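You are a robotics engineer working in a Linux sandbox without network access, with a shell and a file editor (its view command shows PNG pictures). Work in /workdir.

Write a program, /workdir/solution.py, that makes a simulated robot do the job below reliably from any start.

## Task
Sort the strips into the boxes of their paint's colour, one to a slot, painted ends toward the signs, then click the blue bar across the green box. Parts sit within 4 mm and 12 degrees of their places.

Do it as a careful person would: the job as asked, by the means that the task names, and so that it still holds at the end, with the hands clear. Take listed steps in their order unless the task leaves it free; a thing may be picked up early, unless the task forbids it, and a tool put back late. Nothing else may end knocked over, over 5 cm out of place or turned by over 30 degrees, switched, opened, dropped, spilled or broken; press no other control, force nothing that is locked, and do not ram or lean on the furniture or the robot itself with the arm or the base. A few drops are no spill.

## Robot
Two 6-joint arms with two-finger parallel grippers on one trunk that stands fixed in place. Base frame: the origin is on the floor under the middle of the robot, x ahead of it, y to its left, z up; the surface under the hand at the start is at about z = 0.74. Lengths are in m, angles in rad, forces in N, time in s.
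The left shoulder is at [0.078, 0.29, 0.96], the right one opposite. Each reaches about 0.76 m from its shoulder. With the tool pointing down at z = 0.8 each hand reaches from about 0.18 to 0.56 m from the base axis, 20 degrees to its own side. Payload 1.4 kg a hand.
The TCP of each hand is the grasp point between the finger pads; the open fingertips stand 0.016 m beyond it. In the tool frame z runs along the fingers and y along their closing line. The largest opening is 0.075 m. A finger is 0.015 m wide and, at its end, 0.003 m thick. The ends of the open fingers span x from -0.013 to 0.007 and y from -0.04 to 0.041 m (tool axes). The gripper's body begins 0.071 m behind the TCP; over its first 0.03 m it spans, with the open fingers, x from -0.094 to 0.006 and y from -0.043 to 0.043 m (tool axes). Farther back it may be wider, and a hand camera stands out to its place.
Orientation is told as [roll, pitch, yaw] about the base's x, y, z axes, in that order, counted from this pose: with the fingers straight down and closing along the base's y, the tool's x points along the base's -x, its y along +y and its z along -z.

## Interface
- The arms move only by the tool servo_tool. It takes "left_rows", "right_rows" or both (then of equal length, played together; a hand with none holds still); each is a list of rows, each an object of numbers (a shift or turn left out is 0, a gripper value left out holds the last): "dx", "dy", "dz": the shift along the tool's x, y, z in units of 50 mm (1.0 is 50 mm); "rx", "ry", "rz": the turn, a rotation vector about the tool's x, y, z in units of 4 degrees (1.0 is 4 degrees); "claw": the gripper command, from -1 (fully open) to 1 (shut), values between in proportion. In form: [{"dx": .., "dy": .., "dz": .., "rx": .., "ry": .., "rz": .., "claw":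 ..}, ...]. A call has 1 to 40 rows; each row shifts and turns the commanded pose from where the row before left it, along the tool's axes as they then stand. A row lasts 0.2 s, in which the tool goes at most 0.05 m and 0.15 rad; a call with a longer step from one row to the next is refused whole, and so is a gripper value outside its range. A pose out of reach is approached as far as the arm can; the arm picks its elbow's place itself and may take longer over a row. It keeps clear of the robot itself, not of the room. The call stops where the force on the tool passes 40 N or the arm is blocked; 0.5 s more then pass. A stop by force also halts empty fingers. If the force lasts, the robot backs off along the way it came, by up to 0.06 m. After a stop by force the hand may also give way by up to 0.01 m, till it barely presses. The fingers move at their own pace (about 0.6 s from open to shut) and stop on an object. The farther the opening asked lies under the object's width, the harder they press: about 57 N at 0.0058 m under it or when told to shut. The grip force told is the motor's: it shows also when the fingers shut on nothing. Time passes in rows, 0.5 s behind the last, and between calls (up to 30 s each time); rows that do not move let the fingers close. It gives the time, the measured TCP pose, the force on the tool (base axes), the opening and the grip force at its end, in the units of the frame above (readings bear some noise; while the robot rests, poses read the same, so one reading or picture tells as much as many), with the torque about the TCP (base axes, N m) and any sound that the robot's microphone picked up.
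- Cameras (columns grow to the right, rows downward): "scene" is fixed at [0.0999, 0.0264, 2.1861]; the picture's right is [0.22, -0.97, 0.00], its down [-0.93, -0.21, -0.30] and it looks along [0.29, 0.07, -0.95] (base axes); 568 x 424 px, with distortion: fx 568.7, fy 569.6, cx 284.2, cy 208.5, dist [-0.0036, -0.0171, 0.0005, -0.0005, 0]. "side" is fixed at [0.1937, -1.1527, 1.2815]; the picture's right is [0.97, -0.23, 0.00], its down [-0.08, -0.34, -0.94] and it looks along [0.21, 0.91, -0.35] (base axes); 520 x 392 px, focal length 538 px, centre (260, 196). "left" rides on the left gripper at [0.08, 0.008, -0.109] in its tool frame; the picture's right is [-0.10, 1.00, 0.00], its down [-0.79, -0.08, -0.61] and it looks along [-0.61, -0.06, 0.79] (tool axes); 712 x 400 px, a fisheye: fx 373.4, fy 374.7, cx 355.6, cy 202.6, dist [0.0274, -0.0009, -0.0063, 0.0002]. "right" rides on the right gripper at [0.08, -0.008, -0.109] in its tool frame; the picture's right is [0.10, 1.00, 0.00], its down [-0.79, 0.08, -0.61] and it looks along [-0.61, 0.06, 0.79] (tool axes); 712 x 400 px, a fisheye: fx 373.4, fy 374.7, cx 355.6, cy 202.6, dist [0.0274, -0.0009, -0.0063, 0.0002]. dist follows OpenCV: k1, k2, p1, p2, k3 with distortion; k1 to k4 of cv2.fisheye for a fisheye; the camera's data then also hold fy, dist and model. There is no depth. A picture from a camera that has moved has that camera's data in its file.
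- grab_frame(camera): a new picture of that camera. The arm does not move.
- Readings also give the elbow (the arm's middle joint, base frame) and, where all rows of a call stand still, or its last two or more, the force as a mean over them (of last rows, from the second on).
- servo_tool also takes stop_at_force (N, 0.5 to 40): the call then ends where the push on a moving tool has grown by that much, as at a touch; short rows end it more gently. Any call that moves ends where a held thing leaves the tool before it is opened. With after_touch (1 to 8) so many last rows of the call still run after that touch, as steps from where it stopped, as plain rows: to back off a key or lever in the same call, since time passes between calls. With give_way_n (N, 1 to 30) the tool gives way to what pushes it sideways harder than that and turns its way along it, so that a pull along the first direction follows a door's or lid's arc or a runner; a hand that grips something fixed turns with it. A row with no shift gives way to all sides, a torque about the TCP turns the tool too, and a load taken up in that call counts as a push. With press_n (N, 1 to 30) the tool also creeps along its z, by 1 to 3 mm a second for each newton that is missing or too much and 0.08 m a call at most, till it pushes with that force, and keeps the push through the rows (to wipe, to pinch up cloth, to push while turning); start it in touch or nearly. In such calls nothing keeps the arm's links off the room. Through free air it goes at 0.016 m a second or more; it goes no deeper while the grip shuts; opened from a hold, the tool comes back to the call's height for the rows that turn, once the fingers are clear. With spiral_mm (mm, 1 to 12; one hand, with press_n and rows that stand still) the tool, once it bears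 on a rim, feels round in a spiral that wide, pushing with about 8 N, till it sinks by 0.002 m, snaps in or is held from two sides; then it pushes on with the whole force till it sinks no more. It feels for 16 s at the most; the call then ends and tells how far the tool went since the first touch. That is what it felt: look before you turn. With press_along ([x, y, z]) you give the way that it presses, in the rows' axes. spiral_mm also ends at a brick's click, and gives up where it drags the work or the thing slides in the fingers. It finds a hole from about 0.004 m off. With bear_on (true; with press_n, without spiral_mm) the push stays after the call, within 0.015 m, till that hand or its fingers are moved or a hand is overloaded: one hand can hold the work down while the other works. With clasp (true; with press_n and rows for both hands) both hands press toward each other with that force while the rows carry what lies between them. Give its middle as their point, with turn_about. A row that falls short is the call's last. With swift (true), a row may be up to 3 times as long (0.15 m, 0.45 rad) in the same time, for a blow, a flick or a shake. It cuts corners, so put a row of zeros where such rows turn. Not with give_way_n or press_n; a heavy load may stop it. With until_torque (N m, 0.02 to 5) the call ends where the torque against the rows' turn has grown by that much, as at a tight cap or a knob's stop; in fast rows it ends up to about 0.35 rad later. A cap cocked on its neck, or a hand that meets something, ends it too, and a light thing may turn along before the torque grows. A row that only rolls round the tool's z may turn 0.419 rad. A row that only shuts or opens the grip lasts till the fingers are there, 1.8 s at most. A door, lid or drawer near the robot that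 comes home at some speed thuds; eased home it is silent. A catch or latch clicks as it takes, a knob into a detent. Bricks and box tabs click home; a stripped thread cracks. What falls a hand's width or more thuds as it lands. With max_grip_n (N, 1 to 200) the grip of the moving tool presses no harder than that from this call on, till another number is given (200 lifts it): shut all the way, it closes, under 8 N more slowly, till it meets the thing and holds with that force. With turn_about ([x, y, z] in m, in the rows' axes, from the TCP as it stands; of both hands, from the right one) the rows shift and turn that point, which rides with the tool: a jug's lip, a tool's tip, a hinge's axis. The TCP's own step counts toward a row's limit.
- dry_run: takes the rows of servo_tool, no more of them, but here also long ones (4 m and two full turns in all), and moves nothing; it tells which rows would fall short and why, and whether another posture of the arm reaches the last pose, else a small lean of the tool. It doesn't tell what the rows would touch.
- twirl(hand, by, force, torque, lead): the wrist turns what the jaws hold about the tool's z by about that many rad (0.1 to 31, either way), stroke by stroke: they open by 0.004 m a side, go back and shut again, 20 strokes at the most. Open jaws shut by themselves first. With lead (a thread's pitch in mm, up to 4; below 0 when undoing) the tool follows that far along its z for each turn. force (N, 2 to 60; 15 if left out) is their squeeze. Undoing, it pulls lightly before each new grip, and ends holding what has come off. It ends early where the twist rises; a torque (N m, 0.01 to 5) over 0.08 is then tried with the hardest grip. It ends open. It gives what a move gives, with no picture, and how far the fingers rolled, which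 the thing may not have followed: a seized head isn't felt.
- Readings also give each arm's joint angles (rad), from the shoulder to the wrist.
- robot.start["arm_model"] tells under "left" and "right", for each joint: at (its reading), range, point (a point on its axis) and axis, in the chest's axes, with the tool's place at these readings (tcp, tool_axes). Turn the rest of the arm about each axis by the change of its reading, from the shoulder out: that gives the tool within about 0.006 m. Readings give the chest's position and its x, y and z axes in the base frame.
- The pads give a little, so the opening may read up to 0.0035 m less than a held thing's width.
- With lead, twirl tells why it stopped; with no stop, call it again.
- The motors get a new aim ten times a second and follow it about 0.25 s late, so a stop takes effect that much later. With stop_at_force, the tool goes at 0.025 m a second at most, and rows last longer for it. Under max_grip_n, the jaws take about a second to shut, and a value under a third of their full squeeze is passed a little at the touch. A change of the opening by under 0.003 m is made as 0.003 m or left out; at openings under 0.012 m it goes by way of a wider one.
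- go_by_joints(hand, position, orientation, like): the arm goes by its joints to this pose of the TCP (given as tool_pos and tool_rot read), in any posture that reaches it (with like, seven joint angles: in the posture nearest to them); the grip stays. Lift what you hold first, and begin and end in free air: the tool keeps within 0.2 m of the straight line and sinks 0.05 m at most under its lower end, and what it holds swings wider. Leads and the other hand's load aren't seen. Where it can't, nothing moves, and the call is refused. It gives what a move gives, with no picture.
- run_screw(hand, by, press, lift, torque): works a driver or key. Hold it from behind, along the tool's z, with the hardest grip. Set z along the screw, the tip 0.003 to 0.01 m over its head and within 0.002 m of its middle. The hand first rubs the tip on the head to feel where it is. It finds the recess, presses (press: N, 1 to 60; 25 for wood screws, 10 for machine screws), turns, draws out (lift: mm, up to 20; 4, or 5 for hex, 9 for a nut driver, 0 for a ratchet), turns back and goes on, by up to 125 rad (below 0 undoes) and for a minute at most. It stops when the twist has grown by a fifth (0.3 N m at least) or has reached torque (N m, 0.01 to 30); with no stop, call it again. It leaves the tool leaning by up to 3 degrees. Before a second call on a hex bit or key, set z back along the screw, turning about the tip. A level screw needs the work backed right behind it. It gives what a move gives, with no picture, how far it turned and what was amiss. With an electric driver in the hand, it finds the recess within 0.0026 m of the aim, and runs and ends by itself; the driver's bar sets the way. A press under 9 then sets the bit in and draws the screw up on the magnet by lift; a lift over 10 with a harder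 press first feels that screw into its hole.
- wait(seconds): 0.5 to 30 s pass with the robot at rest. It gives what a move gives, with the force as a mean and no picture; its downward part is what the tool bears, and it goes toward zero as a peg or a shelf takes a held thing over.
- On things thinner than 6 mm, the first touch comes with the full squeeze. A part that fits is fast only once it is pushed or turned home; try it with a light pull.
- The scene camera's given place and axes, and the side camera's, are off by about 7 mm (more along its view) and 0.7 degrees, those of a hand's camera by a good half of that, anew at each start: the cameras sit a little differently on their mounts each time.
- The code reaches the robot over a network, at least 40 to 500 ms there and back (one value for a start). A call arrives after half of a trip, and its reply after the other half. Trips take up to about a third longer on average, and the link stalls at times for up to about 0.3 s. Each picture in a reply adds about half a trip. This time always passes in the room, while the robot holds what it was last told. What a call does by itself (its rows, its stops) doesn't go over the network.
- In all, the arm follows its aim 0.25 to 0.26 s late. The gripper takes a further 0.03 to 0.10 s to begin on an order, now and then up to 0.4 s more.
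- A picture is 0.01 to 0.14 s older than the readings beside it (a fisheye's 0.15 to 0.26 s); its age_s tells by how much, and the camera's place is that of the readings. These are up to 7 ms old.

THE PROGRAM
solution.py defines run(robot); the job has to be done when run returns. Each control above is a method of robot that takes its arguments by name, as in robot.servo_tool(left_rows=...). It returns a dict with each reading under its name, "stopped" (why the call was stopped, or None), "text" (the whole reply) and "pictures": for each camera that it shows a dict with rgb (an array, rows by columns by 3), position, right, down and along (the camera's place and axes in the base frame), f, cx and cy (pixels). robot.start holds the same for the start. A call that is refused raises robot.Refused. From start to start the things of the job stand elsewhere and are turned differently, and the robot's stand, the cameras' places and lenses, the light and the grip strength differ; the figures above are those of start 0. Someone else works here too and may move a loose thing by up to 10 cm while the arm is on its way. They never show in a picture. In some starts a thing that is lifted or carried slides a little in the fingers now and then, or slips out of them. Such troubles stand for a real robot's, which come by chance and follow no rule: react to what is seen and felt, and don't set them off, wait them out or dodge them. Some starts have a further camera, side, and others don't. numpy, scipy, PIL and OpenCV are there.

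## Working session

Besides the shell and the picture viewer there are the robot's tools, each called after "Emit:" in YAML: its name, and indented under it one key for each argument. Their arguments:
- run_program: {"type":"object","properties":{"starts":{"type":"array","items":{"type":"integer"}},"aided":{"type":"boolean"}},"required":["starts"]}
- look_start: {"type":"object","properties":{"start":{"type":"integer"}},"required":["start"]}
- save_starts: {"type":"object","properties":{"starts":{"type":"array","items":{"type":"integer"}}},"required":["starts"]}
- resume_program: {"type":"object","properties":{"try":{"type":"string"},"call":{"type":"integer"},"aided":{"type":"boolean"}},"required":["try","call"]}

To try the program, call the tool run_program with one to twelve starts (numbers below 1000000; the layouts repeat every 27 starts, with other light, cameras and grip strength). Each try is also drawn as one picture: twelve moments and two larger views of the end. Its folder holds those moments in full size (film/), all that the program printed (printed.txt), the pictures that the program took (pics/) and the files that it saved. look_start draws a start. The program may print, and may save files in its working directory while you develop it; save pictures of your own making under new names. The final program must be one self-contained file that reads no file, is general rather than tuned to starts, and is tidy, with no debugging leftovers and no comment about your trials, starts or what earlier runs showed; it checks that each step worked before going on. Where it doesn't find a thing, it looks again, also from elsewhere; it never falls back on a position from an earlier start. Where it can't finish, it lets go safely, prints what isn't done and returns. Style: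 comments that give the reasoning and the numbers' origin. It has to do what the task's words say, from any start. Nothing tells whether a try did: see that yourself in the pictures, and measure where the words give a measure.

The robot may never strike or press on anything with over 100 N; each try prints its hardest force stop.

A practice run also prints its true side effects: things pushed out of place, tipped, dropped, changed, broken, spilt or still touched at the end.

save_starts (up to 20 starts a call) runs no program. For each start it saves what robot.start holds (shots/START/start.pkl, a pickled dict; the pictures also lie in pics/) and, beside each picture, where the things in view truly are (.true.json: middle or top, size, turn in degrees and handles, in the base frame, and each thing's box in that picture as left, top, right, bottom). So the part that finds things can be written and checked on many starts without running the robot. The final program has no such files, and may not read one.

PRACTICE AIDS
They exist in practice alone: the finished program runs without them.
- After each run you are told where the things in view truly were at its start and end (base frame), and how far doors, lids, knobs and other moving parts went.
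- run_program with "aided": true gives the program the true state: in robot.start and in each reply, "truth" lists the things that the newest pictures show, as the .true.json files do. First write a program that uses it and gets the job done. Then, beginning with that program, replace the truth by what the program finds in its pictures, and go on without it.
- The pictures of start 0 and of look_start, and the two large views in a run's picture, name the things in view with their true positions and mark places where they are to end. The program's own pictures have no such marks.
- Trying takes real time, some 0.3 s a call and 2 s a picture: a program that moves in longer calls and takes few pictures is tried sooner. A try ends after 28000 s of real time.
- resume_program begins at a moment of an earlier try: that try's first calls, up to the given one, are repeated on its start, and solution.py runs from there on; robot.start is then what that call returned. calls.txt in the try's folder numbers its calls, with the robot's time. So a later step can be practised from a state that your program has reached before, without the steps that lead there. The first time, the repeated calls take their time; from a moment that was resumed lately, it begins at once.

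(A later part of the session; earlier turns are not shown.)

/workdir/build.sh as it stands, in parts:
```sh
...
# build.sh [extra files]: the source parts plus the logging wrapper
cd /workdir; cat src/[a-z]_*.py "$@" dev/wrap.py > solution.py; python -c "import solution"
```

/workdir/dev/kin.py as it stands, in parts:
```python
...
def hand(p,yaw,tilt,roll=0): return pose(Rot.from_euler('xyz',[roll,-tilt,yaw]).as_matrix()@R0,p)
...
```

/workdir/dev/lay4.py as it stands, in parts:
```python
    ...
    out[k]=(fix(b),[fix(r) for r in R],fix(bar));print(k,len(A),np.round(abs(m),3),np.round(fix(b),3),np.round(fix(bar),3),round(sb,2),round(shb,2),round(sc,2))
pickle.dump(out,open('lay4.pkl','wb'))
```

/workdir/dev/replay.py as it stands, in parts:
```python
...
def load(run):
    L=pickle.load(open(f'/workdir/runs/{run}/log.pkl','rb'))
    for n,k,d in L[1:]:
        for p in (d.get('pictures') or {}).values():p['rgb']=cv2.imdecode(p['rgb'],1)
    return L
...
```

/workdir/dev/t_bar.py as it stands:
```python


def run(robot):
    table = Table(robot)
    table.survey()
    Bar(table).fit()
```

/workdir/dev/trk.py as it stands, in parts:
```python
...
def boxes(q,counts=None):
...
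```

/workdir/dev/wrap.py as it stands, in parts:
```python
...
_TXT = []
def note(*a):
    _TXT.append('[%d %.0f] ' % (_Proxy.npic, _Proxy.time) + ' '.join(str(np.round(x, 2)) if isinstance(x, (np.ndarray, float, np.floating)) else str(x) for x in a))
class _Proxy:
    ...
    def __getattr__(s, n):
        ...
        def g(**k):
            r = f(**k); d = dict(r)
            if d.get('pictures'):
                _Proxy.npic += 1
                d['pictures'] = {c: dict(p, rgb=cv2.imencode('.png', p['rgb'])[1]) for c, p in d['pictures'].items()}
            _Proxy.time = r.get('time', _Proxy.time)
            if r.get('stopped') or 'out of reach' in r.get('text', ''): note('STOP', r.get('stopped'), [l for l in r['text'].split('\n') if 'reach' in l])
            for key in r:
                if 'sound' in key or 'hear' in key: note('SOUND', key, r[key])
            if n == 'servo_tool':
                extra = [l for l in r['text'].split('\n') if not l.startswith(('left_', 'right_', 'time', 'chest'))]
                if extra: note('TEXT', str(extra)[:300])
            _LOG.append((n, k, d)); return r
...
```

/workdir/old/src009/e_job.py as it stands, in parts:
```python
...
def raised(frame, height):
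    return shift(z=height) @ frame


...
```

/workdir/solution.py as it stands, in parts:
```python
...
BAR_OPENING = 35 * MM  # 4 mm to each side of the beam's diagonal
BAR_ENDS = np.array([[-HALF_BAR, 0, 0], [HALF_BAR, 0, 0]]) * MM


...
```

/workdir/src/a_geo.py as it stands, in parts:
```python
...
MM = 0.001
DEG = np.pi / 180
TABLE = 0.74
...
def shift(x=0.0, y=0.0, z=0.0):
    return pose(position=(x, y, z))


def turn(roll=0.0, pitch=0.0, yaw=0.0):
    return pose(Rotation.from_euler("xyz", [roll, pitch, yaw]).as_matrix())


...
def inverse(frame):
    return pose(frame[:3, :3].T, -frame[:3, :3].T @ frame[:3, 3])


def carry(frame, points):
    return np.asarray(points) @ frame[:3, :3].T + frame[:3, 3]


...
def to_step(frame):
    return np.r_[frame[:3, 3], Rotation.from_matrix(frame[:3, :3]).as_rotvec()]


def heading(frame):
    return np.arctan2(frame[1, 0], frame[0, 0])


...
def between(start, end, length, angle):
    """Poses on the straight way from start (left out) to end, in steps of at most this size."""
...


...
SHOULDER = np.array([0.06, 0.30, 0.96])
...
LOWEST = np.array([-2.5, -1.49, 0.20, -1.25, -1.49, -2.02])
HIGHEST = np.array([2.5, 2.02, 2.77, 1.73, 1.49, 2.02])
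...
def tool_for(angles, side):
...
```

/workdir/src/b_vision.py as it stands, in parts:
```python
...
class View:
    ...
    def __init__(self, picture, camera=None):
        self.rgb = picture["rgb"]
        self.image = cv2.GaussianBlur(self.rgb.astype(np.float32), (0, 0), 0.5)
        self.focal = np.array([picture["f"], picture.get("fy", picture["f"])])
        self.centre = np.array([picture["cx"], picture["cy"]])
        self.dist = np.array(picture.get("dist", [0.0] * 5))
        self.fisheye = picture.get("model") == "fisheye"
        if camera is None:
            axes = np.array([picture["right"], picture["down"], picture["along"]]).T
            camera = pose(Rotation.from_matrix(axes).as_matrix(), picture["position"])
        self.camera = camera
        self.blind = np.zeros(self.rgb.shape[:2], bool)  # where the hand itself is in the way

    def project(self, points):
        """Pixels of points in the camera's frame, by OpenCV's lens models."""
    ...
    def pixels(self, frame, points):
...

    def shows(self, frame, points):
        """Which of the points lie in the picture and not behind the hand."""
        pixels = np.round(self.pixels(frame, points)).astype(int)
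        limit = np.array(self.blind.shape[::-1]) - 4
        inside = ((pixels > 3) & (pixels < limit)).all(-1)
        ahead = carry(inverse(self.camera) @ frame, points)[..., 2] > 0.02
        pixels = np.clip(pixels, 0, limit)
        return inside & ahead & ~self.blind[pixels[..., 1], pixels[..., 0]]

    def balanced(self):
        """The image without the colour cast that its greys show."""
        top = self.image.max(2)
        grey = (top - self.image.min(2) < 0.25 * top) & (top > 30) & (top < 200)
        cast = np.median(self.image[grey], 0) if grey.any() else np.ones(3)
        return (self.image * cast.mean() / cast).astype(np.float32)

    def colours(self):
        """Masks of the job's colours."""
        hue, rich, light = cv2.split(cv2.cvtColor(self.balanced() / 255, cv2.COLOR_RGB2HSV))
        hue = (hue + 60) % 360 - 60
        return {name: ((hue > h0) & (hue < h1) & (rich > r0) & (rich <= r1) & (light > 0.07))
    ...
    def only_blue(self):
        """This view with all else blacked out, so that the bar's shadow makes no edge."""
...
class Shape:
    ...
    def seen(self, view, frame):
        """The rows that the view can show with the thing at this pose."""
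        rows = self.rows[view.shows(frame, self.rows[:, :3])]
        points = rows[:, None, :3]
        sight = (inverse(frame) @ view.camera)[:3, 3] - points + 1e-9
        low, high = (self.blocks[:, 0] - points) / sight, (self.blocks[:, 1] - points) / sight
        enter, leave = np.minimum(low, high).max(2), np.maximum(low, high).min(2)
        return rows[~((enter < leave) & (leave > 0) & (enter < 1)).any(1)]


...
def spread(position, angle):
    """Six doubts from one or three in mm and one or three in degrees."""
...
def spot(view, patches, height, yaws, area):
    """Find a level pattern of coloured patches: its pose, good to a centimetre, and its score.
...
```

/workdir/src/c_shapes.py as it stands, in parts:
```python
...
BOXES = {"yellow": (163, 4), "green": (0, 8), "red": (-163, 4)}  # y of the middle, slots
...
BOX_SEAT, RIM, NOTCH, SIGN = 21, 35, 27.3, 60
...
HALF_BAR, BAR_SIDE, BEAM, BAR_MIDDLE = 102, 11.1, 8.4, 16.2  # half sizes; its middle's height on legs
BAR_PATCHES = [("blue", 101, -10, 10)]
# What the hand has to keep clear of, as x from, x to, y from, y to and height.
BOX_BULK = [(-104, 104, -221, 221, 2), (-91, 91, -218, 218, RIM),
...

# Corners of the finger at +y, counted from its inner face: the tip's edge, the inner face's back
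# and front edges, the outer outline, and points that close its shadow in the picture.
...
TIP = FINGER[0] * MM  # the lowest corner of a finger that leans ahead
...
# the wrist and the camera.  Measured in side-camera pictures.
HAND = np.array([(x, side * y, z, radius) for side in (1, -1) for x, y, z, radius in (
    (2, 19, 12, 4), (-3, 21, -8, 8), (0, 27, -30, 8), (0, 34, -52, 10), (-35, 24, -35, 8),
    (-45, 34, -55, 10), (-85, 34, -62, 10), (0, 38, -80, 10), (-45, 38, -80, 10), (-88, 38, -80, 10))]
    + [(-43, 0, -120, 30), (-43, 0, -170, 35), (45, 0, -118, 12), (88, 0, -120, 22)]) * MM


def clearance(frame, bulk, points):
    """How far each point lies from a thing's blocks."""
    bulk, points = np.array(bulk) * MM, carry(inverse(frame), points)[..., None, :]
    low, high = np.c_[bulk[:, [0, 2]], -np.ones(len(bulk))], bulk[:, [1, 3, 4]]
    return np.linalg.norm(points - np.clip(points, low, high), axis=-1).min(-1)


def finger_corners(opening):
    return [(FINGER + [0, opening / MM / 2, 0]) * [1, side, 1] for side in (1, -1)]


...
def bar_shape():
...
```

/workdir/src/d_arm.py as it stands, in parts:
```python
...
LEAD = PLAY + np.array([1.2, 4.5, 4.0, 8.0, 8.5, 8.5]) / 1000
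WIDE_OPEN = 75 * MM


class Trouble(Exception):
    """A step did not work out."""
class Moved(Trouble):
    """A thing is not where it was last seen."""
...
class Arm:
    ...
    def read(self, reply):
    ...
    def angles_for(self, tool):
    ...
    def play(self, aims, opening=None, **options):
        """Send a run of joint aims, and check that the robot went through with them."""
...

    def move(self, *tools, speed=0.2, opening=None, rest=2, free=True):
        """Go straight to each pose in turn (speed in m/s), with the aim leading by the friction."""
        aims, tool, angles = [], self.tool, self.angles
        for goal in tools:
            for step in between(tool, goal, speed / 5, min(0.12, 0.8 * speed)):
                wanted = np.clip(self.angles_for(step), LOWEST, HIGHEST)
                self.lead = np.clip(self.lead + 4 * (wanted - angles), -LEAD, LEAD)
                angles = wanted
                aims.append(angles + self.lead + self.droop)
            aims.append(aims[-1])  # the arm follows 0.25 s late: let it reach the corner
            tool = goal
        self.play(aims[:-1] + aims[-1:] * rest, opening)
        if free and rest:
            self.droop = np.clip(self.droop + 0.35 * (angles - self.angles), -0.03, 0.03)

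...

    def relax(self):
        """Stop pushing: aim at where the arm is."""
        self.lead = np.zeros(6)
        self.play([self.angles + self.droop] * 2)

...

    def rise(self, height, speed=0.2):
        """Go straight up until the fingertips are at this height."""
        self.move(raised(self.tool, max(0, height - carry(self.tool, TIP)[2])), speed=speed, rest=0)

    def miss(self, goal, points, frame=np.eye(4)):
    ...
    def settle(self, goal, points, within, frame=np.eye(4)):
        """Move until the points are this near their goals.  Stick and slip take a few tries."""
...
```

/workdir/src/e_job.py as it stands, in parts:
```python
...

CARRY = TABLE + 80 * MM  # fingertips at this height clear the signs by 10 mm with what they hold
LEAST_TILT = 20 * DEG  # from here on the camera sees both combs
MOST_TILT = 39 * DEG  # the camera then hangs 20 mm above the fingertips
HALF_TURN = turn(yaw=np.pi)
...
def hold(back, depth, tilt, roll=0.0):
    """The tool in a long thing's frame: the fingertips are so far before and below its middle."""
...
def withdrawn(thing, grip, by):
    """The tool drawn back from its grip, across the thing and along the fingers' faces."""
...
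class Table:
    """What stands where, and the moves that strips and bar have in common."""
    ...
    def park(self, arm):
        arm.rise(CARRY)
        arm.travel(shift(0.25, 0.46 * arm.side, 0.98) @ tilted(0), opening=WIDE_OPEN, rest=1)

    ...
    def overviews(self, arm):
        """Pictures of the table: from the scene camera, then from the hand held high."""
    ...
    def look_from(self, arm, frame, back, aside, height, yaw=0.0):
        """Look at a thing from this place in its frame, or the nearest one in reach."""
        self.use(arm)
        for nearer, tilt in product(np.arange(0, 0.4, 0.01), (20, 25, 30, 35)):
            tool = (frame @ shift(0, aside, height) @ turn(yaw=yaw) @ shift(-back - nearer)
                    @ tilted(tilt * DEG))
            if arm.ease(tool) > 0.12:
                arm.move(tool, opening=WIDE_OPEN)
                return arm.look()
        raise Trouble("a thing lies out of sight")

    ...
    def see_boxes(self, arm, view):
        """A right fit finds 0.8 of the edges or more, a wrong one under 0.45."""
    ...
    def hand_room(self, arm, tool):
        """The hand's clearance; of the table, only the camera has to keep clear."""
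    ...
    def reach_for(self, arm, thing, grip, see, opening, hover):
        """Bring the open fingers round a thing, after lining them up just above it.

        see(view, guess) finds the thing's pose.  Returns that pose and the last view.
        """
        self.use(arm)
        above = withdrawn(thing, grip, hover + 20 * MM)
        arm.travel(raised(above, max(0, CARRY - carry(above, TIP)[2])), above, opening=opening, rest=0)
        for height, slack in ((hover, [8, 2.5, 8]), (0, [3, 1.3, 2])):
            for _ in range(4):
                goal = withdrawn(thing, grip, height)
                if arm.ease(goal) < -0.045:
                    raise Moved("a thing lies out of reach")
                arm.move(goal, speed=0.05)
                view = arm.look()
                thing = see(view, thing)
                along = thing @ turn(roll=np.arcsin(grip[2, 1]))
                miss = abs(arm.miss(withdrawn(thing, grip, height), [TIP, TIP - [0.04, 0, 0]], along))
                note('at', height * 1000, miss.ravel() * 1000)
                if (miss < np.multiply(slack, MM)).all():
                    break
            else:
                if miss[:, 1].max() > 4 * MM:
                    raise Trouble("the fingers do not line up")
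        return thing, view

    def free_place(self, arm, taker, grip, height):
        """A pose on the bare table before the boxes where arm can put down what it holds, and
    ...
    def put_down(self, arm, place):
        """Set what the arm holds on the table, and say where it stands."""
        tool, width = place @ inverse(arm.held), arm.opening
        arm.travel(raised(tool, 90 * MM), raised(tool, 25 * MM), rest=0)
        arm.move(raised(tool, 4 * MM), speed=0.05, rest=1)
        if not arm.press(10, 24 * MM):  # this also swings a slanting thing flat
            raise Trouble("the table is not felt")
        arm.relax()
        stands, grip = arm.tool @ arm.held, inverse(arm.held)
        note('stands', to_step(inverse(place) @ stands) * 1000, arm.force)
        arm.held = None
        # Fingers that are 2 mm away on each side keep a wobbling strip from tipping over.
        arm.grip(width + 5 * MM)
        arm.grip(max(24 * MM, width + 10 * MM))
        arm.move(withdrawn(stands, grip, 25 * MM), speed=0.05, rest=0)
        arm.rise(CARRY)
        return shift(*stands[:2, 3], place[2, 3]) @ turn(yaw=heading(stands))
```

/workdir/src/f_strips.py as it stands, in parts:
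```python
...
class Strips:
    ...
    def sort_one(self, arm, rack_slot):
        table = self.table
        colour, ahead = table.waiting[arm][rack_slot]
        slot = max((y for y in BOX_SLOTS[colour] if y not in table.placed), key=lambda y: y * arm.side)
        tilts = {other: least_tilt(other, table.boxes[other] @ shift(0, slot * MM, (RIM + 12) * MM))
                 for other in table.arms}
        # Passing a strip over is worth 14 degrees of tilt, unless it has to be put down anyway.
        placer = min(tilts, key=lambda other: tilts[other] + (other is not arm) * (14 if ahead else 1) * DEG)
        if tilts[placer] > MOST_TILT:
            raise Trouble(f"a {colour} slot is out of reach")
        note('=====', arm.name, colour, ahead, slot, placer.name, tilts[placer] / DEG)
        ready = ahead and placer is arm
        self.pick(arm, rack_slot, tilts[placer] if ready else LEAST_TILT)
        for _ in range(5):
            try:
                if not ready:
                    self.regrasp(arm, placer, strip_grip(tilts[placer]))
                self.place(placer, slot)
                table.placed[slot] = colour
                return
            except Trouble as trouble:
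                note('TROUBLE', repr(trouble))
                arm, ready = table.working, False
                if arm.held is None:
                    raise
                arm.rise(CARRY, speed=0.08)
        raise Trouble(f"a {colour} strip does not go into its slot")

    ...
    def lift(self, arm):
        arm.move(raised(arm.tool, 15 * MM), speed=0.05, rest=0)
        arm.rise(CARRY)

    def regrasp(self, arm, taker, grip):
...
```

View /workdir/v/a.png

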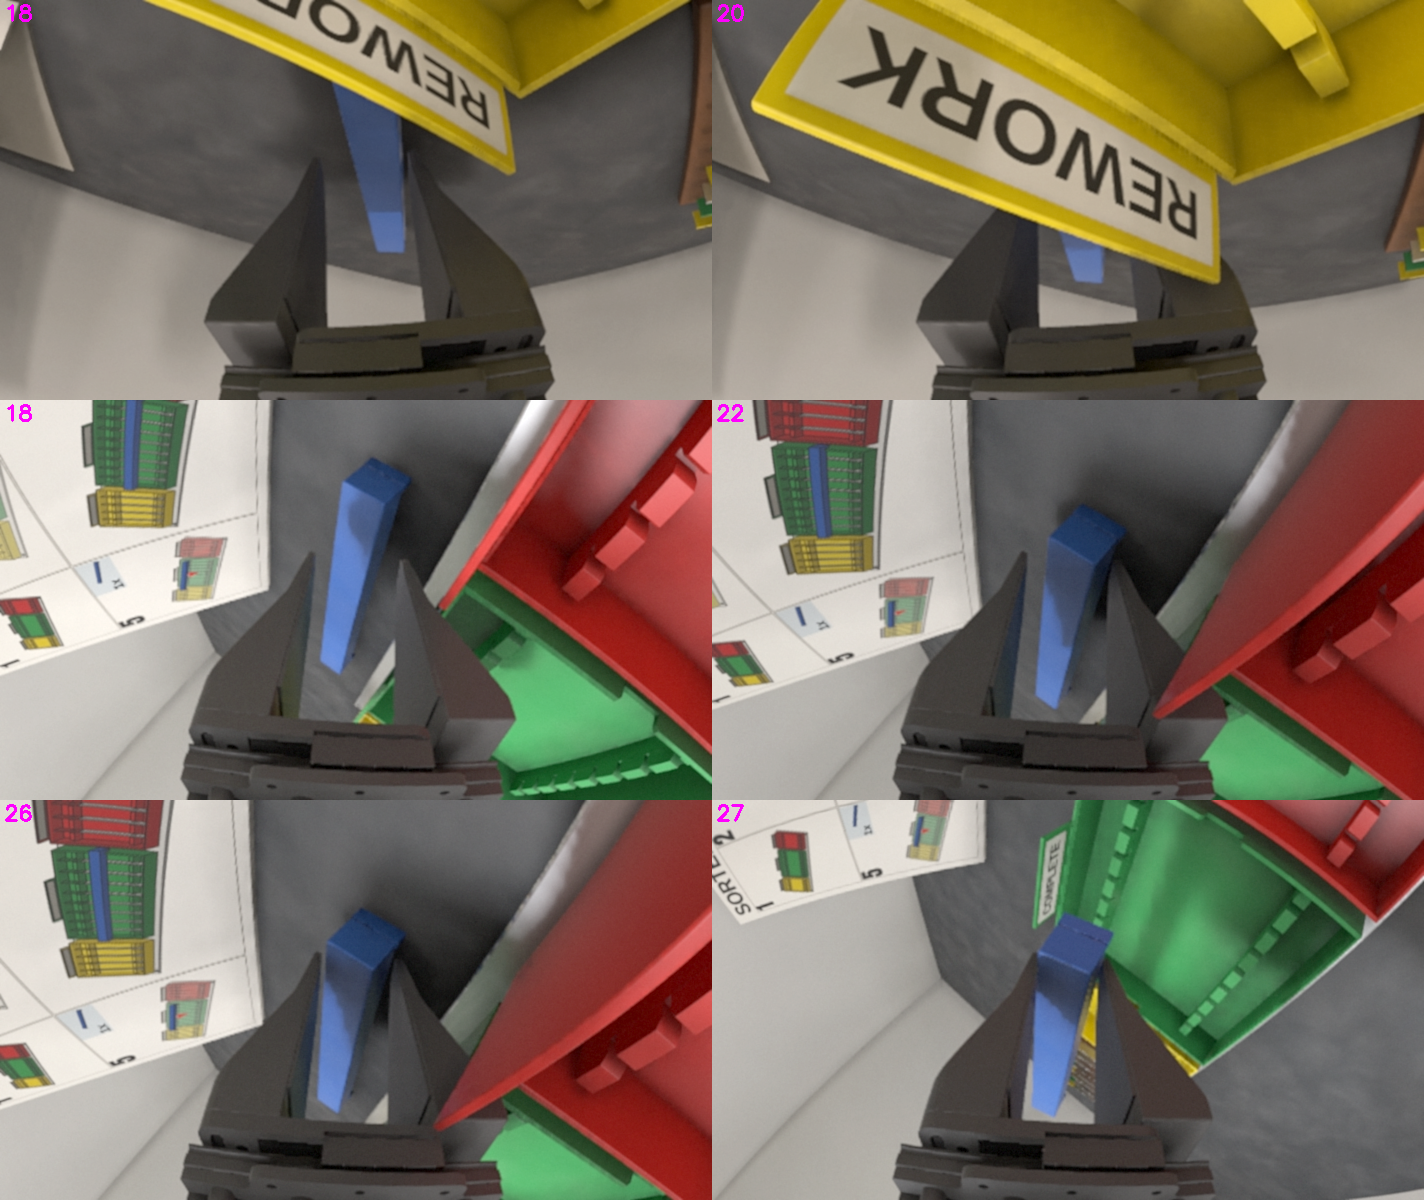

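```bash
cd /workdir; python - <<'E'
import re
def sub(path, a, b, n=1):
    s=open(path).read(); assert s.count(a)>=1,(path,a); open(path,'w').write(s.replace(a,b) if n==0 else s.replace(a,b,n))
sub('dev/wrap.py',"if not l.startswith(('left_', 'right_', 'time', 'chest'))]","if not l.startswith(('left_', 'right_', 'time', 'chest')) and 'joints allow' not in l]")
# occlusion
sub('src/b_vision.py','''        self.blind = np.zeros(self.rgb.shape[:2], bool)  # where the hand itself is in the way
''','''        self.blind = np.zeros(self.rgb.shape[:2], bool)  # where the hand itself is in the way
        self.screens = []  # the poses and blocks of other things that may be in the way
''')
sub('src/b_vision.py','''        """Which of the points lie in the picture and not behind the hand."""''','''        """Which of the points lie in the picture and not behind the hand or a screen."""''')
sub('src/b_vision.py','''        pixels = np.clip(pixels, 0, limit)
        return inside & ahead & ~self.blind[pixels[..., 1], pixels[..., 0]]
''','''        pixels = np.clip(pixels, 0, limit)
        shown = inside & ahead & ~self.blind[pixels[..., 1], pixels[..., 0]]
        for screen, blocks in self.screens:
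            shown &= ~self.hides(screen, blocks, carry(inverse(screen) @ frame, points))
        return shown

    def hides(self, frame, blocks, points):
        """Which points lie behind the blocks (pairs of corners).  Both are given in this frame."""
        points = points[..., None, :]
        sight = (inverse(frame) @ self.camera)[:3, 3] - points + 1e-9
        low, high = (blocks[:, 0] - points) / sight, (blocks[:, 1] - points) / sight
        enter, leave = np.minimum(low, high).max(-1), np.maximum(low, high).min(-1)
        return ((enter < leave) & (leave > 0) & (enter < 1)).any(-1)
''')
sub('src/b_vision.py','''        rows = self.rows[view.shows(frame, self.rows[:, :3])]
        points = rows[:, None, :3]
        sight = (inverse(frame) @ view.camera)[:3, 3] - points + 1e-9
        low, high = (self.blocks[:, 0] - points) / sight, (self.blocks[:, 1] - points) / sight
        enter, leave = np.minimum(low, high).max(2), np.maximum(low, high).min(2)
        return rows[~((enter < leave) & (leave > 0) & (enter < 1)).any(1)]
''','''        rows = self.rows[view.shows(frame, self.rows[:, :3])]
        return rows[~view.hides(frame, self.blocks, rows[:, :3])]
''')
s=open('src/c_shapes.py').read()
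a=s.index('# What the hand has to keep clear of');b=s.index('# Corners of the finger at +y')
s=s[:a]+'''# What the hand has to keep clear of, as blocks between two corners.
BOX_BULK = np.array([[(-104, -221, -99), (104, 221, 2)], [(-91, -218, -99), (91, 218, RIM)]]
                    + [[(90, y - 43, -99), (93, y + 43, SIGN)] for y, _ in BOXES.values()]) * MM
RACK_BULK = np.array([[(-95, -93, -99), (60, 93, 9)], [(-87, -92, -99), (87, 92, 32)]]) * MM
BODY_BULK = np.array([[(-200, -500, 0), (175, 500, 860)]]) * MM  # as dry_run tells it

'''+s[b:]
a=s.index('HAND = np.array');b=s.index('def finger_corners')
s=s[:a]+'''HAND = np.array([(x, side * y, z, radius) for side in (1, -1) for x, y, z, radius in (
    (4, 17.5, 13, 3), (3, 18, 2, 5), (2, 19, -10, 6), (1, 21, -20, 7), (0, 24.5, -31, 8),
    (0, 29, -42, 8), (0, 33, -55, 9), (-20, 21, -20, 7), (-35, 25, -35, 8), (-22, 33, -55, 9),
    (-45, 33, -55, 9), (-65, 34, -62, 10), (-85, 34, -62, 10), (0, 35, -78, 9), (-45, 35, -78, 9),
    (-86, 35, -78, 9))] + [(-43, 0, -120, 30), (45, 0, -118, 12), (88, 0, -120, 22)]) * MM


def clearance(frame, bulk, points):
    """How far each point lies outside a thing's blocks."""
    points = carry(inverse(frame), points)[..., None, :]
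    outside = np.maximum(bulk[:, 0] - points, points - bulk[:, 1])
    return (np.linalg.norm(outside.clip(0), axis=-1) + outside.max(-1).clip(None, 0)).min(-1)


'''+s[b:]
open('src/c_shapes.py','w').write(s)

s=open('src/d_arm.py').read()
a=s.index('    def move(self');b=s.index('    def relax')
s=s[:a]+'''    def follow(self, path, opening=None, rest=2, free=True):
        """Go through these poses, one a row, with the aim leading by the friction."""
        aims, angles = [], self.angles
        for tool in path:
            wanted = np.clip(self.angles_for(tool), LOWEST, HIGHEST)
            self.lead = np.clip(self.lead + 4 * (wanted - angles), -LEAD, LEAD)
            angles = wanted
            aims.append(angles + self.lead + self.droop)
        self.play(aims + aims[-1:] * rest, opening)
        if free and rest:
            self.droop = np.clip(self.droop + 0.35 * (angles - self.angles), -0.03, 0.03)

    def move(self, *tools, speed=0.2, before=(), **options):
        """Go straight to each pose in turn, at this speed in m/s."""
        path = [self.tool, *before]
        for goal in tools:
            # The arm follows 0.25 s late: a row's pause lets it reach each corner.
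            path += between(path[-1], goal, speed / 5, min(0.12, 0.8 * speed)) + [goal]
        self.follow(path[1:-1], **options)

    def lowest(self, tool):
        """The height of the lowest point of the hand and of what it holds."""
        low = (carry(tool, HAND[:, :3])[:, 2] - HAND[:, 3]).min()
        if self.held is None:
            return low
        return min(low, carry(tool @ self.held, BAR_ENDS)[:, 2].min() - BAR_MIDDLE * MM)

    def travel(self, goal, **options):
        """A long way.  It is made joint by joint, so that the wrist turns the way round that its
        range allows.  That tilts the hand, so each pose is raised to keep clear of the signs."""
        def clear(tool):
            return raised(tool, max(0, CLEAR - self.lowest(tool)))

        start, end = clear(self.tool), clear(goal)
        first, last = self.angles_for(start), self.angles_for(end)
        count = int(max(*abs(last - first) / 0.1, np.linalg.norm((end - start)[:3, 3]) / 0.035)) + 1
        way = [clear(tool_for(angles + self.offsets, self.side))
               for angles in np.linspace(first, last, count + 1)]
        self.move(goal, before=between(self.tool, start, 0.03, 0.1) + way + way[-1:], **options)

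    def press(self, force, depth=14 * MM, way=(0, 0, -1), step=1.5 * MM):
        """Push the aim on in small steps until the hand is borne with this force, or a click
        sounds.  Says whether one of them came."""
        start = self.tool
        for gone in np.arange(step, depth, step):
            goal = shift(*np.multiply(way, gone)) @ start
            self.follow([goal], rest=1, free=False)
            note('press', (goal[2, 3] - self.tool[2, 3]) * 1000, self.tool[:3, 3] * 1000, self.force)
            if self.force[2] > force or "click" in self.reply["text"]:
                return True
        return False

'''+s[b:]
s=s.replace('''    def rise(self, height, speed=0.2):
        """Go straight up until the fingertips are at this height."""
        self.move(raised(self.tool, max(0, height - carry(self.tool, TIP)[2])), speed=speed, rest=0)
''','''    def rise(self, speed=0.2):
        self.move(raised(self.tool, max(0, CLEAR - self.lowest(self.tool))), speed=speed, rest=0)
''')
s=s.replace('WIDE_OPEN = 75 * MM\n','WIDE_OPEN = 75 * MM\nCLEAR = TABLE + 78 * MM  # 12 mm above the signs\n')
open('src/d_arm.py','w').write(s)

sub('src/c_shapes.py','BAR_PATCHES =','BAR_ENDS = np.array([[-HALF_BAR, 0, 0], [HALF_BAR, 0, 0]]) * MM\nBAR_PATCHES =')
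p='src/e_job.py'
sub(p,'CARRY = TABLE + 80 * MM  # fingertips at this height clear the signs by 10 mm with what they hold\n','')
sub(p,'''        arm.rise(CARRY)
        arm.travel(shift(0.25''','''        arm.travel(shift(0.25''')
sub(p,'''        above = withdrawn(thing, grip, hover + 20 * MM)
        arm.travel(raised(above, max(0, CARRY - carry(above, TIP)[2])), above, opening=opening, rest=0)
''','''        arm.travel(raised(withdrawn(thing, grip, hover), 20 * MM), opening=opening, rest=0)
''')
sub(p,'arm.travel(raised(tool, 90 * MM), raised(tool, 25 * MM), rest=0)','arm.travel(raised(tool, 25 * MM), rest=0)')
sub(p,'''        arm.rise(CARRY)
        return shift''','''        return shift''')
sub(p,'                arm.move(tool, opening=WIDE_OPEN)\n','                arm.travel(tool, opening=WIDE_OPEN)\n')
p='src/f_strips.py'
sub(p,'arm.rise(CARRY, speed=0.08)','arm.rise(speed=0.08)')
sub(p,'''        arm.move(raised(arm.tool, 15 * MM), speed=0.05, rest=0)
        arm.rise(CARRY)
''','''        arm.move(raised(arm.tool, 15 * MM), speed=0.05, rest=0)
''')
E
cat > src/g_bar.py <<'E'


# ---------------------------------------------------------------------------------- the bar

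BAR_OPENING = 35 * MM  # 4 mm to each side of the beam's diagonal


def bar_grip(back, tilt, roll=0.0, aside=0.0):
    """The fingertips go 6 mm past the beam's middle, or until the lower one is 1 mm above the
    table.  Moving the hand aside, away from the lower finger's side, makes room for that finger."""
    lower = BAR_OPENING / 2 + 2.5 * MM - aside
    depth = min(6 * MM, ((BAR_MIDDLE - 1) * MM - lower * abs(np.sin(roll))) / np.cos(roll))
    return hold(back, depth, tilt, roll) @ shift(y=np.sign(roll) * aside)


class Bar:
    def __init__(self, table):
        self.table = table

    def see(self, view, guess, doubt):
        bar, share = fit(view.only_blue(), bar_shape(), guess, doubt)
        note('bar', share, to_step(inverse(guess) @ bar) * 1000, bar[:3, 3] * 1000)
        return bar, share

    def see_standing(self, arm, view, guess):
        """A sign may hide the bar; the last look then has to do."""
        view.screens = [(self.table.boxes[arm], BOX_BULK + np.array([[-2], [2]]) * MM)]
        if len(bar_shape().seen(view, guess)) < 50:
            return guess
        bar, share = self.see(view, guess, spread([5, 5, 2], [0.5, 0.6, 2]))
        if share < 0.6:
            raise Moved("the bar is not where it was")
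        return bar

    def find(self):
        table, yaws = self.table, np.arange(0, 180, 2) * DEG
        for overview in (view for arm in table.arms for view in table.overviews(arm)):
            bar, score = spot(overview, BAR_PATCHES, 20, yaws, (0.2, 0.9, -0.6, 0.8))
            note('spot', bar[:3, 3] * 1000, heading(bar) / DEG, score)
            if score < 0.1:
                continue
            x, y = bar[:2, 3]
            arm = table.arms[int(y < 0)]
            bearing = np.arctan2(y - SHOULDER[1] * arm.side, x - SHOULDER[0])
            view = table.look_from(arm, shift(x, y, TABLE) @ turn(yaw=bearing), 0.03, 0, 0.15)
            bar, score = spot(view, BAR_PATCHES, 20, yaws, (x - 0.2, x + 0.2, y - 0.2, y + 0.2))
            note('spot', bar[:3, 3] * 1000, heading(bar) / DEG, score)
            try:
                return self.see_standing(arm, view, raised(bar, BAR_MIDDLE * MM))
            except Moved:
                continue
        raise Trouble("the bar is not found")

    def plan_fetch(self, bar):
        """The arm and grip with the least roll that reach the bar and keep clear of the signs."""
        table, best = self.table, (None, -np.inf)
        for roll, arm, facing, back, tilt, aside in product(
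                sorted(range(-50, 51, 2), key=abs), table.arms, (bar, bar @ HALF_TURN),
                (30, 45, 60, 70, 80, 88), (4, 12, 20, 26, 30, 33, 36, 39), (0, 5)):
            merit = -abs(roll) - back / 15 - abs(tilt - 20) / 5 - aside
            if merit <= best[1] or (aside and abs(roll) < 24):
                continue
            grip = bar_grip(back * MM, tilt * DEG, roll * DEG, aside * MM)
            ease = arm.ease(facing @ grip)
            if ease > -0.03:
                room = min(table.hand_room(arm, withdrawn(facing, grip, by)) for by in (0, 0.02))
                merit -= 2 * max(0, 12 - room / MM) + 200 * max(0, 0.03 - ease)
                if merit > best[1]:
                    best = ((arm, facing, grip), merit, (arm.name, back, tilt, roll, aside, round(room * 1000), round(ease, 2)))
        note('plan', best[1:])
        if best[0] is None:
            raise Trouble("the bar lies out of reach")
        return best[0]

    def take(self, arm, bar, grip):
        """Take the bar from the table.  A rolled hand holds the beam by two opposite edges."""
        bar, _ = self.table.reach_for(arm, bar, raised(grip, 3 * MM),
                                      lambda view, guess: self.see_standing(arm, view, guess),
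                                      BAR_OPENING, 20 * MM)
        if abs(grip[2, 1]) > np.sin(15 * DEG):
            arm.press(5, 14 * MM, (bar @ grip - withdrawn(bar, grip, 1))[:3, 3])
            bar = self.see_standing(arm, arm.look(), bar)
        # If the upper finger misses its edge, the lower one only nudges the bar by 4 mm.
        arm.grip(18.5 * MM)
        arm.grip(18.5 * MM)
        note('shut', arm.opening * 1000, arm.reply[arm.name + '_grasp_force'])
        if arm.opening < 20 * MM:
            raise Moved("the fingers have missed the bar")
        arm.held = inverse(arm.tool) @ bar
        arm.held[1, 3] = 0  # the fingers centre it
        arm.grip(0)
        arm.move(raised(arm.tool, 15 * MM), speed=0.05, rest=0)

    def see_held(self, arm, view, doubt):
        """The beam may have turned flat against the pads."""
        guess = arm.tool @ arm.held
        flat = guess @ turn(roll=np.arcsin(arm.held[1, 2]) * np.sign(arm.held[1, 1]))
        note('flat', (inverse(arm.tool) @ flat)[1, 2], arm.opening * 1000)
        bar, share = self.see(view, flat if arm.opening < 22.5 * MM else guess, doubt)
        if share < 0.6:
            raise Trouble("the bar has moved in the fingers")
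        arm.held = inverse(arm.tool) @ bar

    def seat(self, arm):
        return (self.table.boxes[arm] @ shift(z=(NOTCH + BEAM) * MM) @ turn(yaw=-arm.side * np.pi / 2))

    def plan_place(self):
        """The arm, grip and roll with which the bar reaches its notches most nearly level."""
        options = []
        for arm, back, tilt, roll in product(self.table.arms, (40, 55, 70), (22, 30, 36), range(-24, 25, 2)):
            tool = self.seat(arm) @ turn(roll * DEG) @ bar_grip(back * MM, tilt * DEG)
            ease = min(arm.ease(tool), arm.ease(raised(tool, 0.02)))
            if ease > 0.01:
                cost = abs(roll) + back / 15 + tilt / 8 - arm.side - 10 * min(ease, 0.3)
                options.append((cost, arm, back, tilt, roll, ease))
        if not options:
            raise Trouble("the notches are out of reach")
        _, arm, back, tilt, roll, ease = min(options, key=lambda option: option[0])
        note('place plan', arm.name, back, tilt, roll, ease)
        return arm, bar_grip(back * MM, tilt * DEG), roll * DEG

    def place(self, arm, roll):
        table = self.table

        def at(x, height, slope=2.5 * DEG, near=0.0, far=0.0):
            """The tool with the bar's near end this far along and above its seat, and its ends
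            this far to the side."""
            end = shift(-HALF_BAR * MM)
            return (self.seat(arm) @ shift(x * MM, near * MM, height * MM) @ end
                    @ turn(roll, -slope, (far - near) / HALF_BAR / 2) @ inverse(end) @ inverse(arm.held))

        def look():
            view = arm.look()
            blue = cv2.dilate(view.only_blue().image.max(2), np.ones((5, 5))) > 10
            self.see_held(arm, view, spread([2, 1, 1], [2, 1, 1]))
            view.blind |= blue
            table.see_boxes(arm, view)
            off = (carry(inverse(self.seat(arm)) @ arm.tool @ arm.held, BAR_ENDS) - BAR_ENDS) / MM
            note('off', off.ravel(), arm.force)
            return off

        arm.travel(at(0, 45), rest=0)
        arm.move(at(0, 28), speed=0.06)
        look()
        arm.move(at(-2.5, 20), speed=0.04)
        arm.settle(at(-2.5, 20), carry(arm.held, BAR_ENDS), np.array([1.3, 2, 3]) * MM, self.seat(arm))
        look()
        arm.move(at(-2.5, 6), at(2.5, 6), at(2, 5, 0), speed=0.02, free=False)
        look()
        for _ in range(4):
            arm.press(7, 14 * MM)
            off = look()
            if abs(off[:, 1]).max() < 1.5:
                break
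            near, far = np.clip(-2 * off[:, 1], -2.5, 2.5)
            arm.follow([raised(arm.tool, -4 * MM)] + between(raised(arm.tool, -4 * MM), at(1, off[:, 2].mean() - 5, 0, near, far), 0.001, 0.004), free=False)
            look()
        arm.press(25, 24 * MM)
        look()
        arm.relax()
        arm.held = None
        arm.grip(BAR_OPENING)
        arm.move(raised(arm.tool, 30 * MM), speed=0.05)

    def inspect(self, arm):
        view = arm.look()
        blue = cv2.dilate(view.only_blue().image.max(2), np.ones((5, 5))) > 10
        bar, share = self.see(view, self.seat(arm), spread([3, 3, 3], [3, 1.5, 1]))
        view.blind |= blue
        self.table.see_boxes(arm, view)
        off = carry(inverse(self.seat(arm)) @ bar, BAR_ENDS) - BAR_ENDS
        note('bar sits', share, off.ravel() * 1000, to_step(inverse(self.seat(arm)) @ bar)[3] / DEG)

    def click(self, arm):
        for roll, tilt, back in product((0, 5, 10, 15, 20, 25, 30), (15, 25, 35), (0,)):
            tool = self.seat(arm) @ shift(z=BEAM * MM) @ hold(back * MM, 0, tilt * DEG, arm.side * roll * DEG)
            if arm.ease(tool) > 0.02:
                break
        note('click', roll, tilt)
        arm.move(raised(tool, 25 * MM), opening=0, speed=0.08)
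        arm.move(raised(tool, 6 * MM), speed=0.04)
        arm.press(34, 36 * MM, step=2.5 * MM)
        arm.relax()
        arm.move(raised(tool, 30 * MM), speed=0.05, opening=WIDE_OPEN)

    def survey(self, arm):
        for yaw, back, height in ((0, 0.1, 0.05), (0.6, 0.07, 0.05), (1.2, 0.07, 0.05), (1.6, 0.05, 0.05), (1.6, 0.02, 0.1)):
            try:
                self.table.look_from(arm, self.seat(arm), back, 0, height, yaw * arm.side)
                self.inspect(arm)
            except Trouble:
                pass

    def fit(self):
        table = self.table
        arm, *plan = self.plan_fetch(self.find())
        self.take(arm, *plan)
        arm.rise(0.1)
        arm.travel(shift(-0.16) @ arm.tool)
        self.see_held(arm, arm.look(), spread([4, 2, 2], [4, 2, 2]))
        placer, grip, roll = self.plan_place()
        bar = table.put_down(arm, table.free_place(arm, placer, grip, BAR_MIDDLE * MM))
        self.take(placer, bar, grip)
        self.place(placer, roll)
        self.survey(placer)
        self.click(placer)
        self.survey(placer)
        table.park(placer)
E
cat > dev/t14.py <<'E'
from har import *
import time
out=pickle.load(open('lay4.pkl','rb'))
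class R:start=pickle.load(open('../shots/0/start.pkl','rb'))
T=lambda p,z:shift(p[0],p[1],TABLE+z)@turn(yaw=p[2])
for k,(b,rk,bar) in out.items():
    t=Table(R);b=np.array([round((b[0]+.005-.01)/.05)*.05+.01,b[1],0]);t.boxes={a:T(b,.0055) for a in t.arms};t.rack={a:T(r,0) for a,r in zip(t.arms,rk)}
    B=Bar(t);S._TXT.clear();t0=time.time()
    try:
        arm,bb,grip=B.plan_fetch(T(bar,.016));p=B.plan_place();arm.held=inverse(grip)
        t.free_place(arm,p[0],p[1],.016)
    except Trouble as e:print(e)
    print(k,[x.split('] ',1)[1].replace('np.float64','') for x in S._TXT],round(time.time()-t0,1))
E
./build.sh dev/t_bar.py; cd dev; python t14.py; python -c "
from har import *
for r in(-.6,.6):
    g=bar_grip(.05,.3,r,.005);print(carry(g,[TIP+[0,.0175,0],TIP-[0,.0175,0]]))"
```

```text
0 ["plan (-13.6, ('left', 45, 33, -8, 0, 16, (0.05)))", 'place plan left 40 22 0 0.39', 'free place [310.    10.47] -90.0 0.81'] 0.6
1 ["plan ((-55.04086204907089), ('left', 88, 39, -18, 0, -2, (0.03)))", 'place plan left 40 22 0 0.15', 'free place [ 300.   -159.08] -90.0 0.64'] 1.7
2 ["plan ((-33.62387614468685), ('left', 30, 26, 30, 0, 64, (0.03)))", 'place plan left 40 22 0 0.39', 'free place [330.   -79.96] -90.0 0.62'] 1.1
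3 ["plan (-30.0, ('left', 30, 20, 28, 0, 26, (0.07)))", 'place plan left 40 36 0 0.31', 'free place [ 310.   -178.84] -90.0 0.67'] 1.1
4 ["plan ((-31.431503620062273), ('left', 80, 33, 12, 0, 6, (0.04)))", 'place plan left 40 22 0 0.39', 'free place [290.   -79.67] -105.0 0.77'] 1.0
5 ["plan (-42.0, ('left', 30, 20, 40, 0, 68, (0.04)))", 'place plan left 40 22 0 0.54', 'free place [330.   -59.34] -90.0 0.52'] 1.5
6 ["plan ((-12.822515493477148), ('left', 88, 33, -4, 0, 17, (0.03)))", 'place plan left 40 22 0 0.21', 'free place [290.   -97.38] -90.0 0.88'] 0.6
7 ["plan (-8.466666666666667, ('left', 88, 33, 0, 0, 26, (0.03)))", 'place plan left 40 22 0 0.74', 'free place [260.  -74.1] -90.0 0.65'] 0.5
8 ["plan (-16.666666666666668, ('left', 70, 20, -12, 0, 17, (0.06)))", 'place plan left 40 22 0 0.57', 'free place [310.   -99.99] -75.0 0.81'] 0.7
9 ["plan (-21.0, ('left', 45, 20, -18, 0, 26, (0.03)))", 'place plan left 40 22 0 0.54', 'free place [290.   -60.47] -75.0 0.77'] 0.8
10 ["plan ((-72.02202271946035), ('left', 70, 36, 32, 0, -4, (0.04)))", 'place plan left 40 36 0 0.05', 'free place [340. -59.] -105.0 0.56'] 2.2
11 ["plan (-2.0, ('left', 30, 20, 0, 0, 46, (0.37)))", 'place plan left 40 22 0 0.63', 'free place [ 260.   -161.18] -90.0 0.66'] 0.5
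12 ["plan (-3.0, ('left', 45, 20, 0, 0, 27, (0.05)))", 'place plan left 40 22 0 0.06', 'free place [320.    -1.92] -90.0 0.87'] 0.4
13 ["plan (-11.666666666666666, ('left', 88, 39, 2, 0, 22, (0.05)))", 'place plan left 40 22 0 0.39', 'free place [ 270.   -171.09] -90.0 0.68'] 0.6
14 ["plan (-15.666666666666668, ('left', 88, 39, 6, 0, 12, (0.04)))", 'place plan left 40 36 0 0.13', 'free place [ 320.   -202.35] -90.0 0.68'] 0.6
15 ["plan (-32.666666666666664, ('left', 70, 20, -28, 0, 13, (0.06)))", 'place plan left 40 36 0 0.3', 'free place [290.   -60.36] -75.0 0.68'] 1.1
16 ["plan ((-22.706538366218375), ('left', 88, 30, -14, 0, 12, (0.05)))", 'place plan left 40 22 0 0.2', 'free place [290.   -99.05] -90.0 0.87'] 0.7
17 ["plan ((-16.3206879398223), ('left', 30, 20, 14, 0, 67, (0.03)))", 'place plan left 40 36 0 0.32', 'free place [ 310.   -145.51] -90.0 0.84'] 0.7
18 ["plan ((-33.61772303204863), ('left', 88, 36, -14, 0, 7, (0.03)))", 'place plan left 40 36 0 0.01', 'free place [ 320.  -101.2] -90.0 0.81'] 0.9
19 ["plan ((-59.49352453628413), ('left', 88, 33, 12, 0, -7, (0.03)))", 'place plan left 40 36 0 0.31', 'free place [ 310.   -178.23] -90.0 0.84'] 2.4
20 ["plan (-25.666666666666668, ('left', 88, 39, 16, 0, 40, (0.03)))", 'place plan left 40 36 0 0.02', 'free place [ 300.   -219.68] -90.0 0.65'] 0.7
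21 ["plan ((-27.953222752391458), ('left', 88, 39, -18, 0, 25, (0.03)))", 'place plan left 40 22 0 0.51', 'free place [ 270.  -159.7] -90.0 0.64'] 0.8
22 ["plan (-26.53333333333333, ('left', 80, 26, -20, 0, 13, (0.04)))", 'place plan left 40 22 0 0.54', 'free place [ 290.   -150.92] -75.0 0.77'] 0.8
23 ["plan (-43.0, ('left', 45, 20, 40, 0, 14, (0.05)))", 'place plan right 40 36 -8 0.01', 'free place [ 390.   -118.27] -45.0 0.25'] 1.5
24 ["plan (-5.6, ('left', 45, 33, 0, 0, 17, (0.07)))", 'place plan left 40 30 0 0.37', 'free place [ 290.   -160.15] -90.0 0.99'] 0.4
25 ["plan (-27.26666666666667, ('left', 70, 33, -20, 0, 12, (0.04)))", 'place plan left 40 22 0 0.06', 'free place [340.   -61.12] -75.0 0.82'] 0.8
26 ["plan ((-21.558586044177765), ('left', 70, 26, -14, 0, 13, (0.02)))", 'place plan left 40 22 0 0.53', 'free place [270.   -61.77] -90.0 0.83'] 0.7
[[-0.05    0.0069 -0.012 ]
 [-0.05   -0.022   0.0078]]
[[-0.05    0.022   0.0078]
 [-0.05   -0.0069 -0.012 ]]
```

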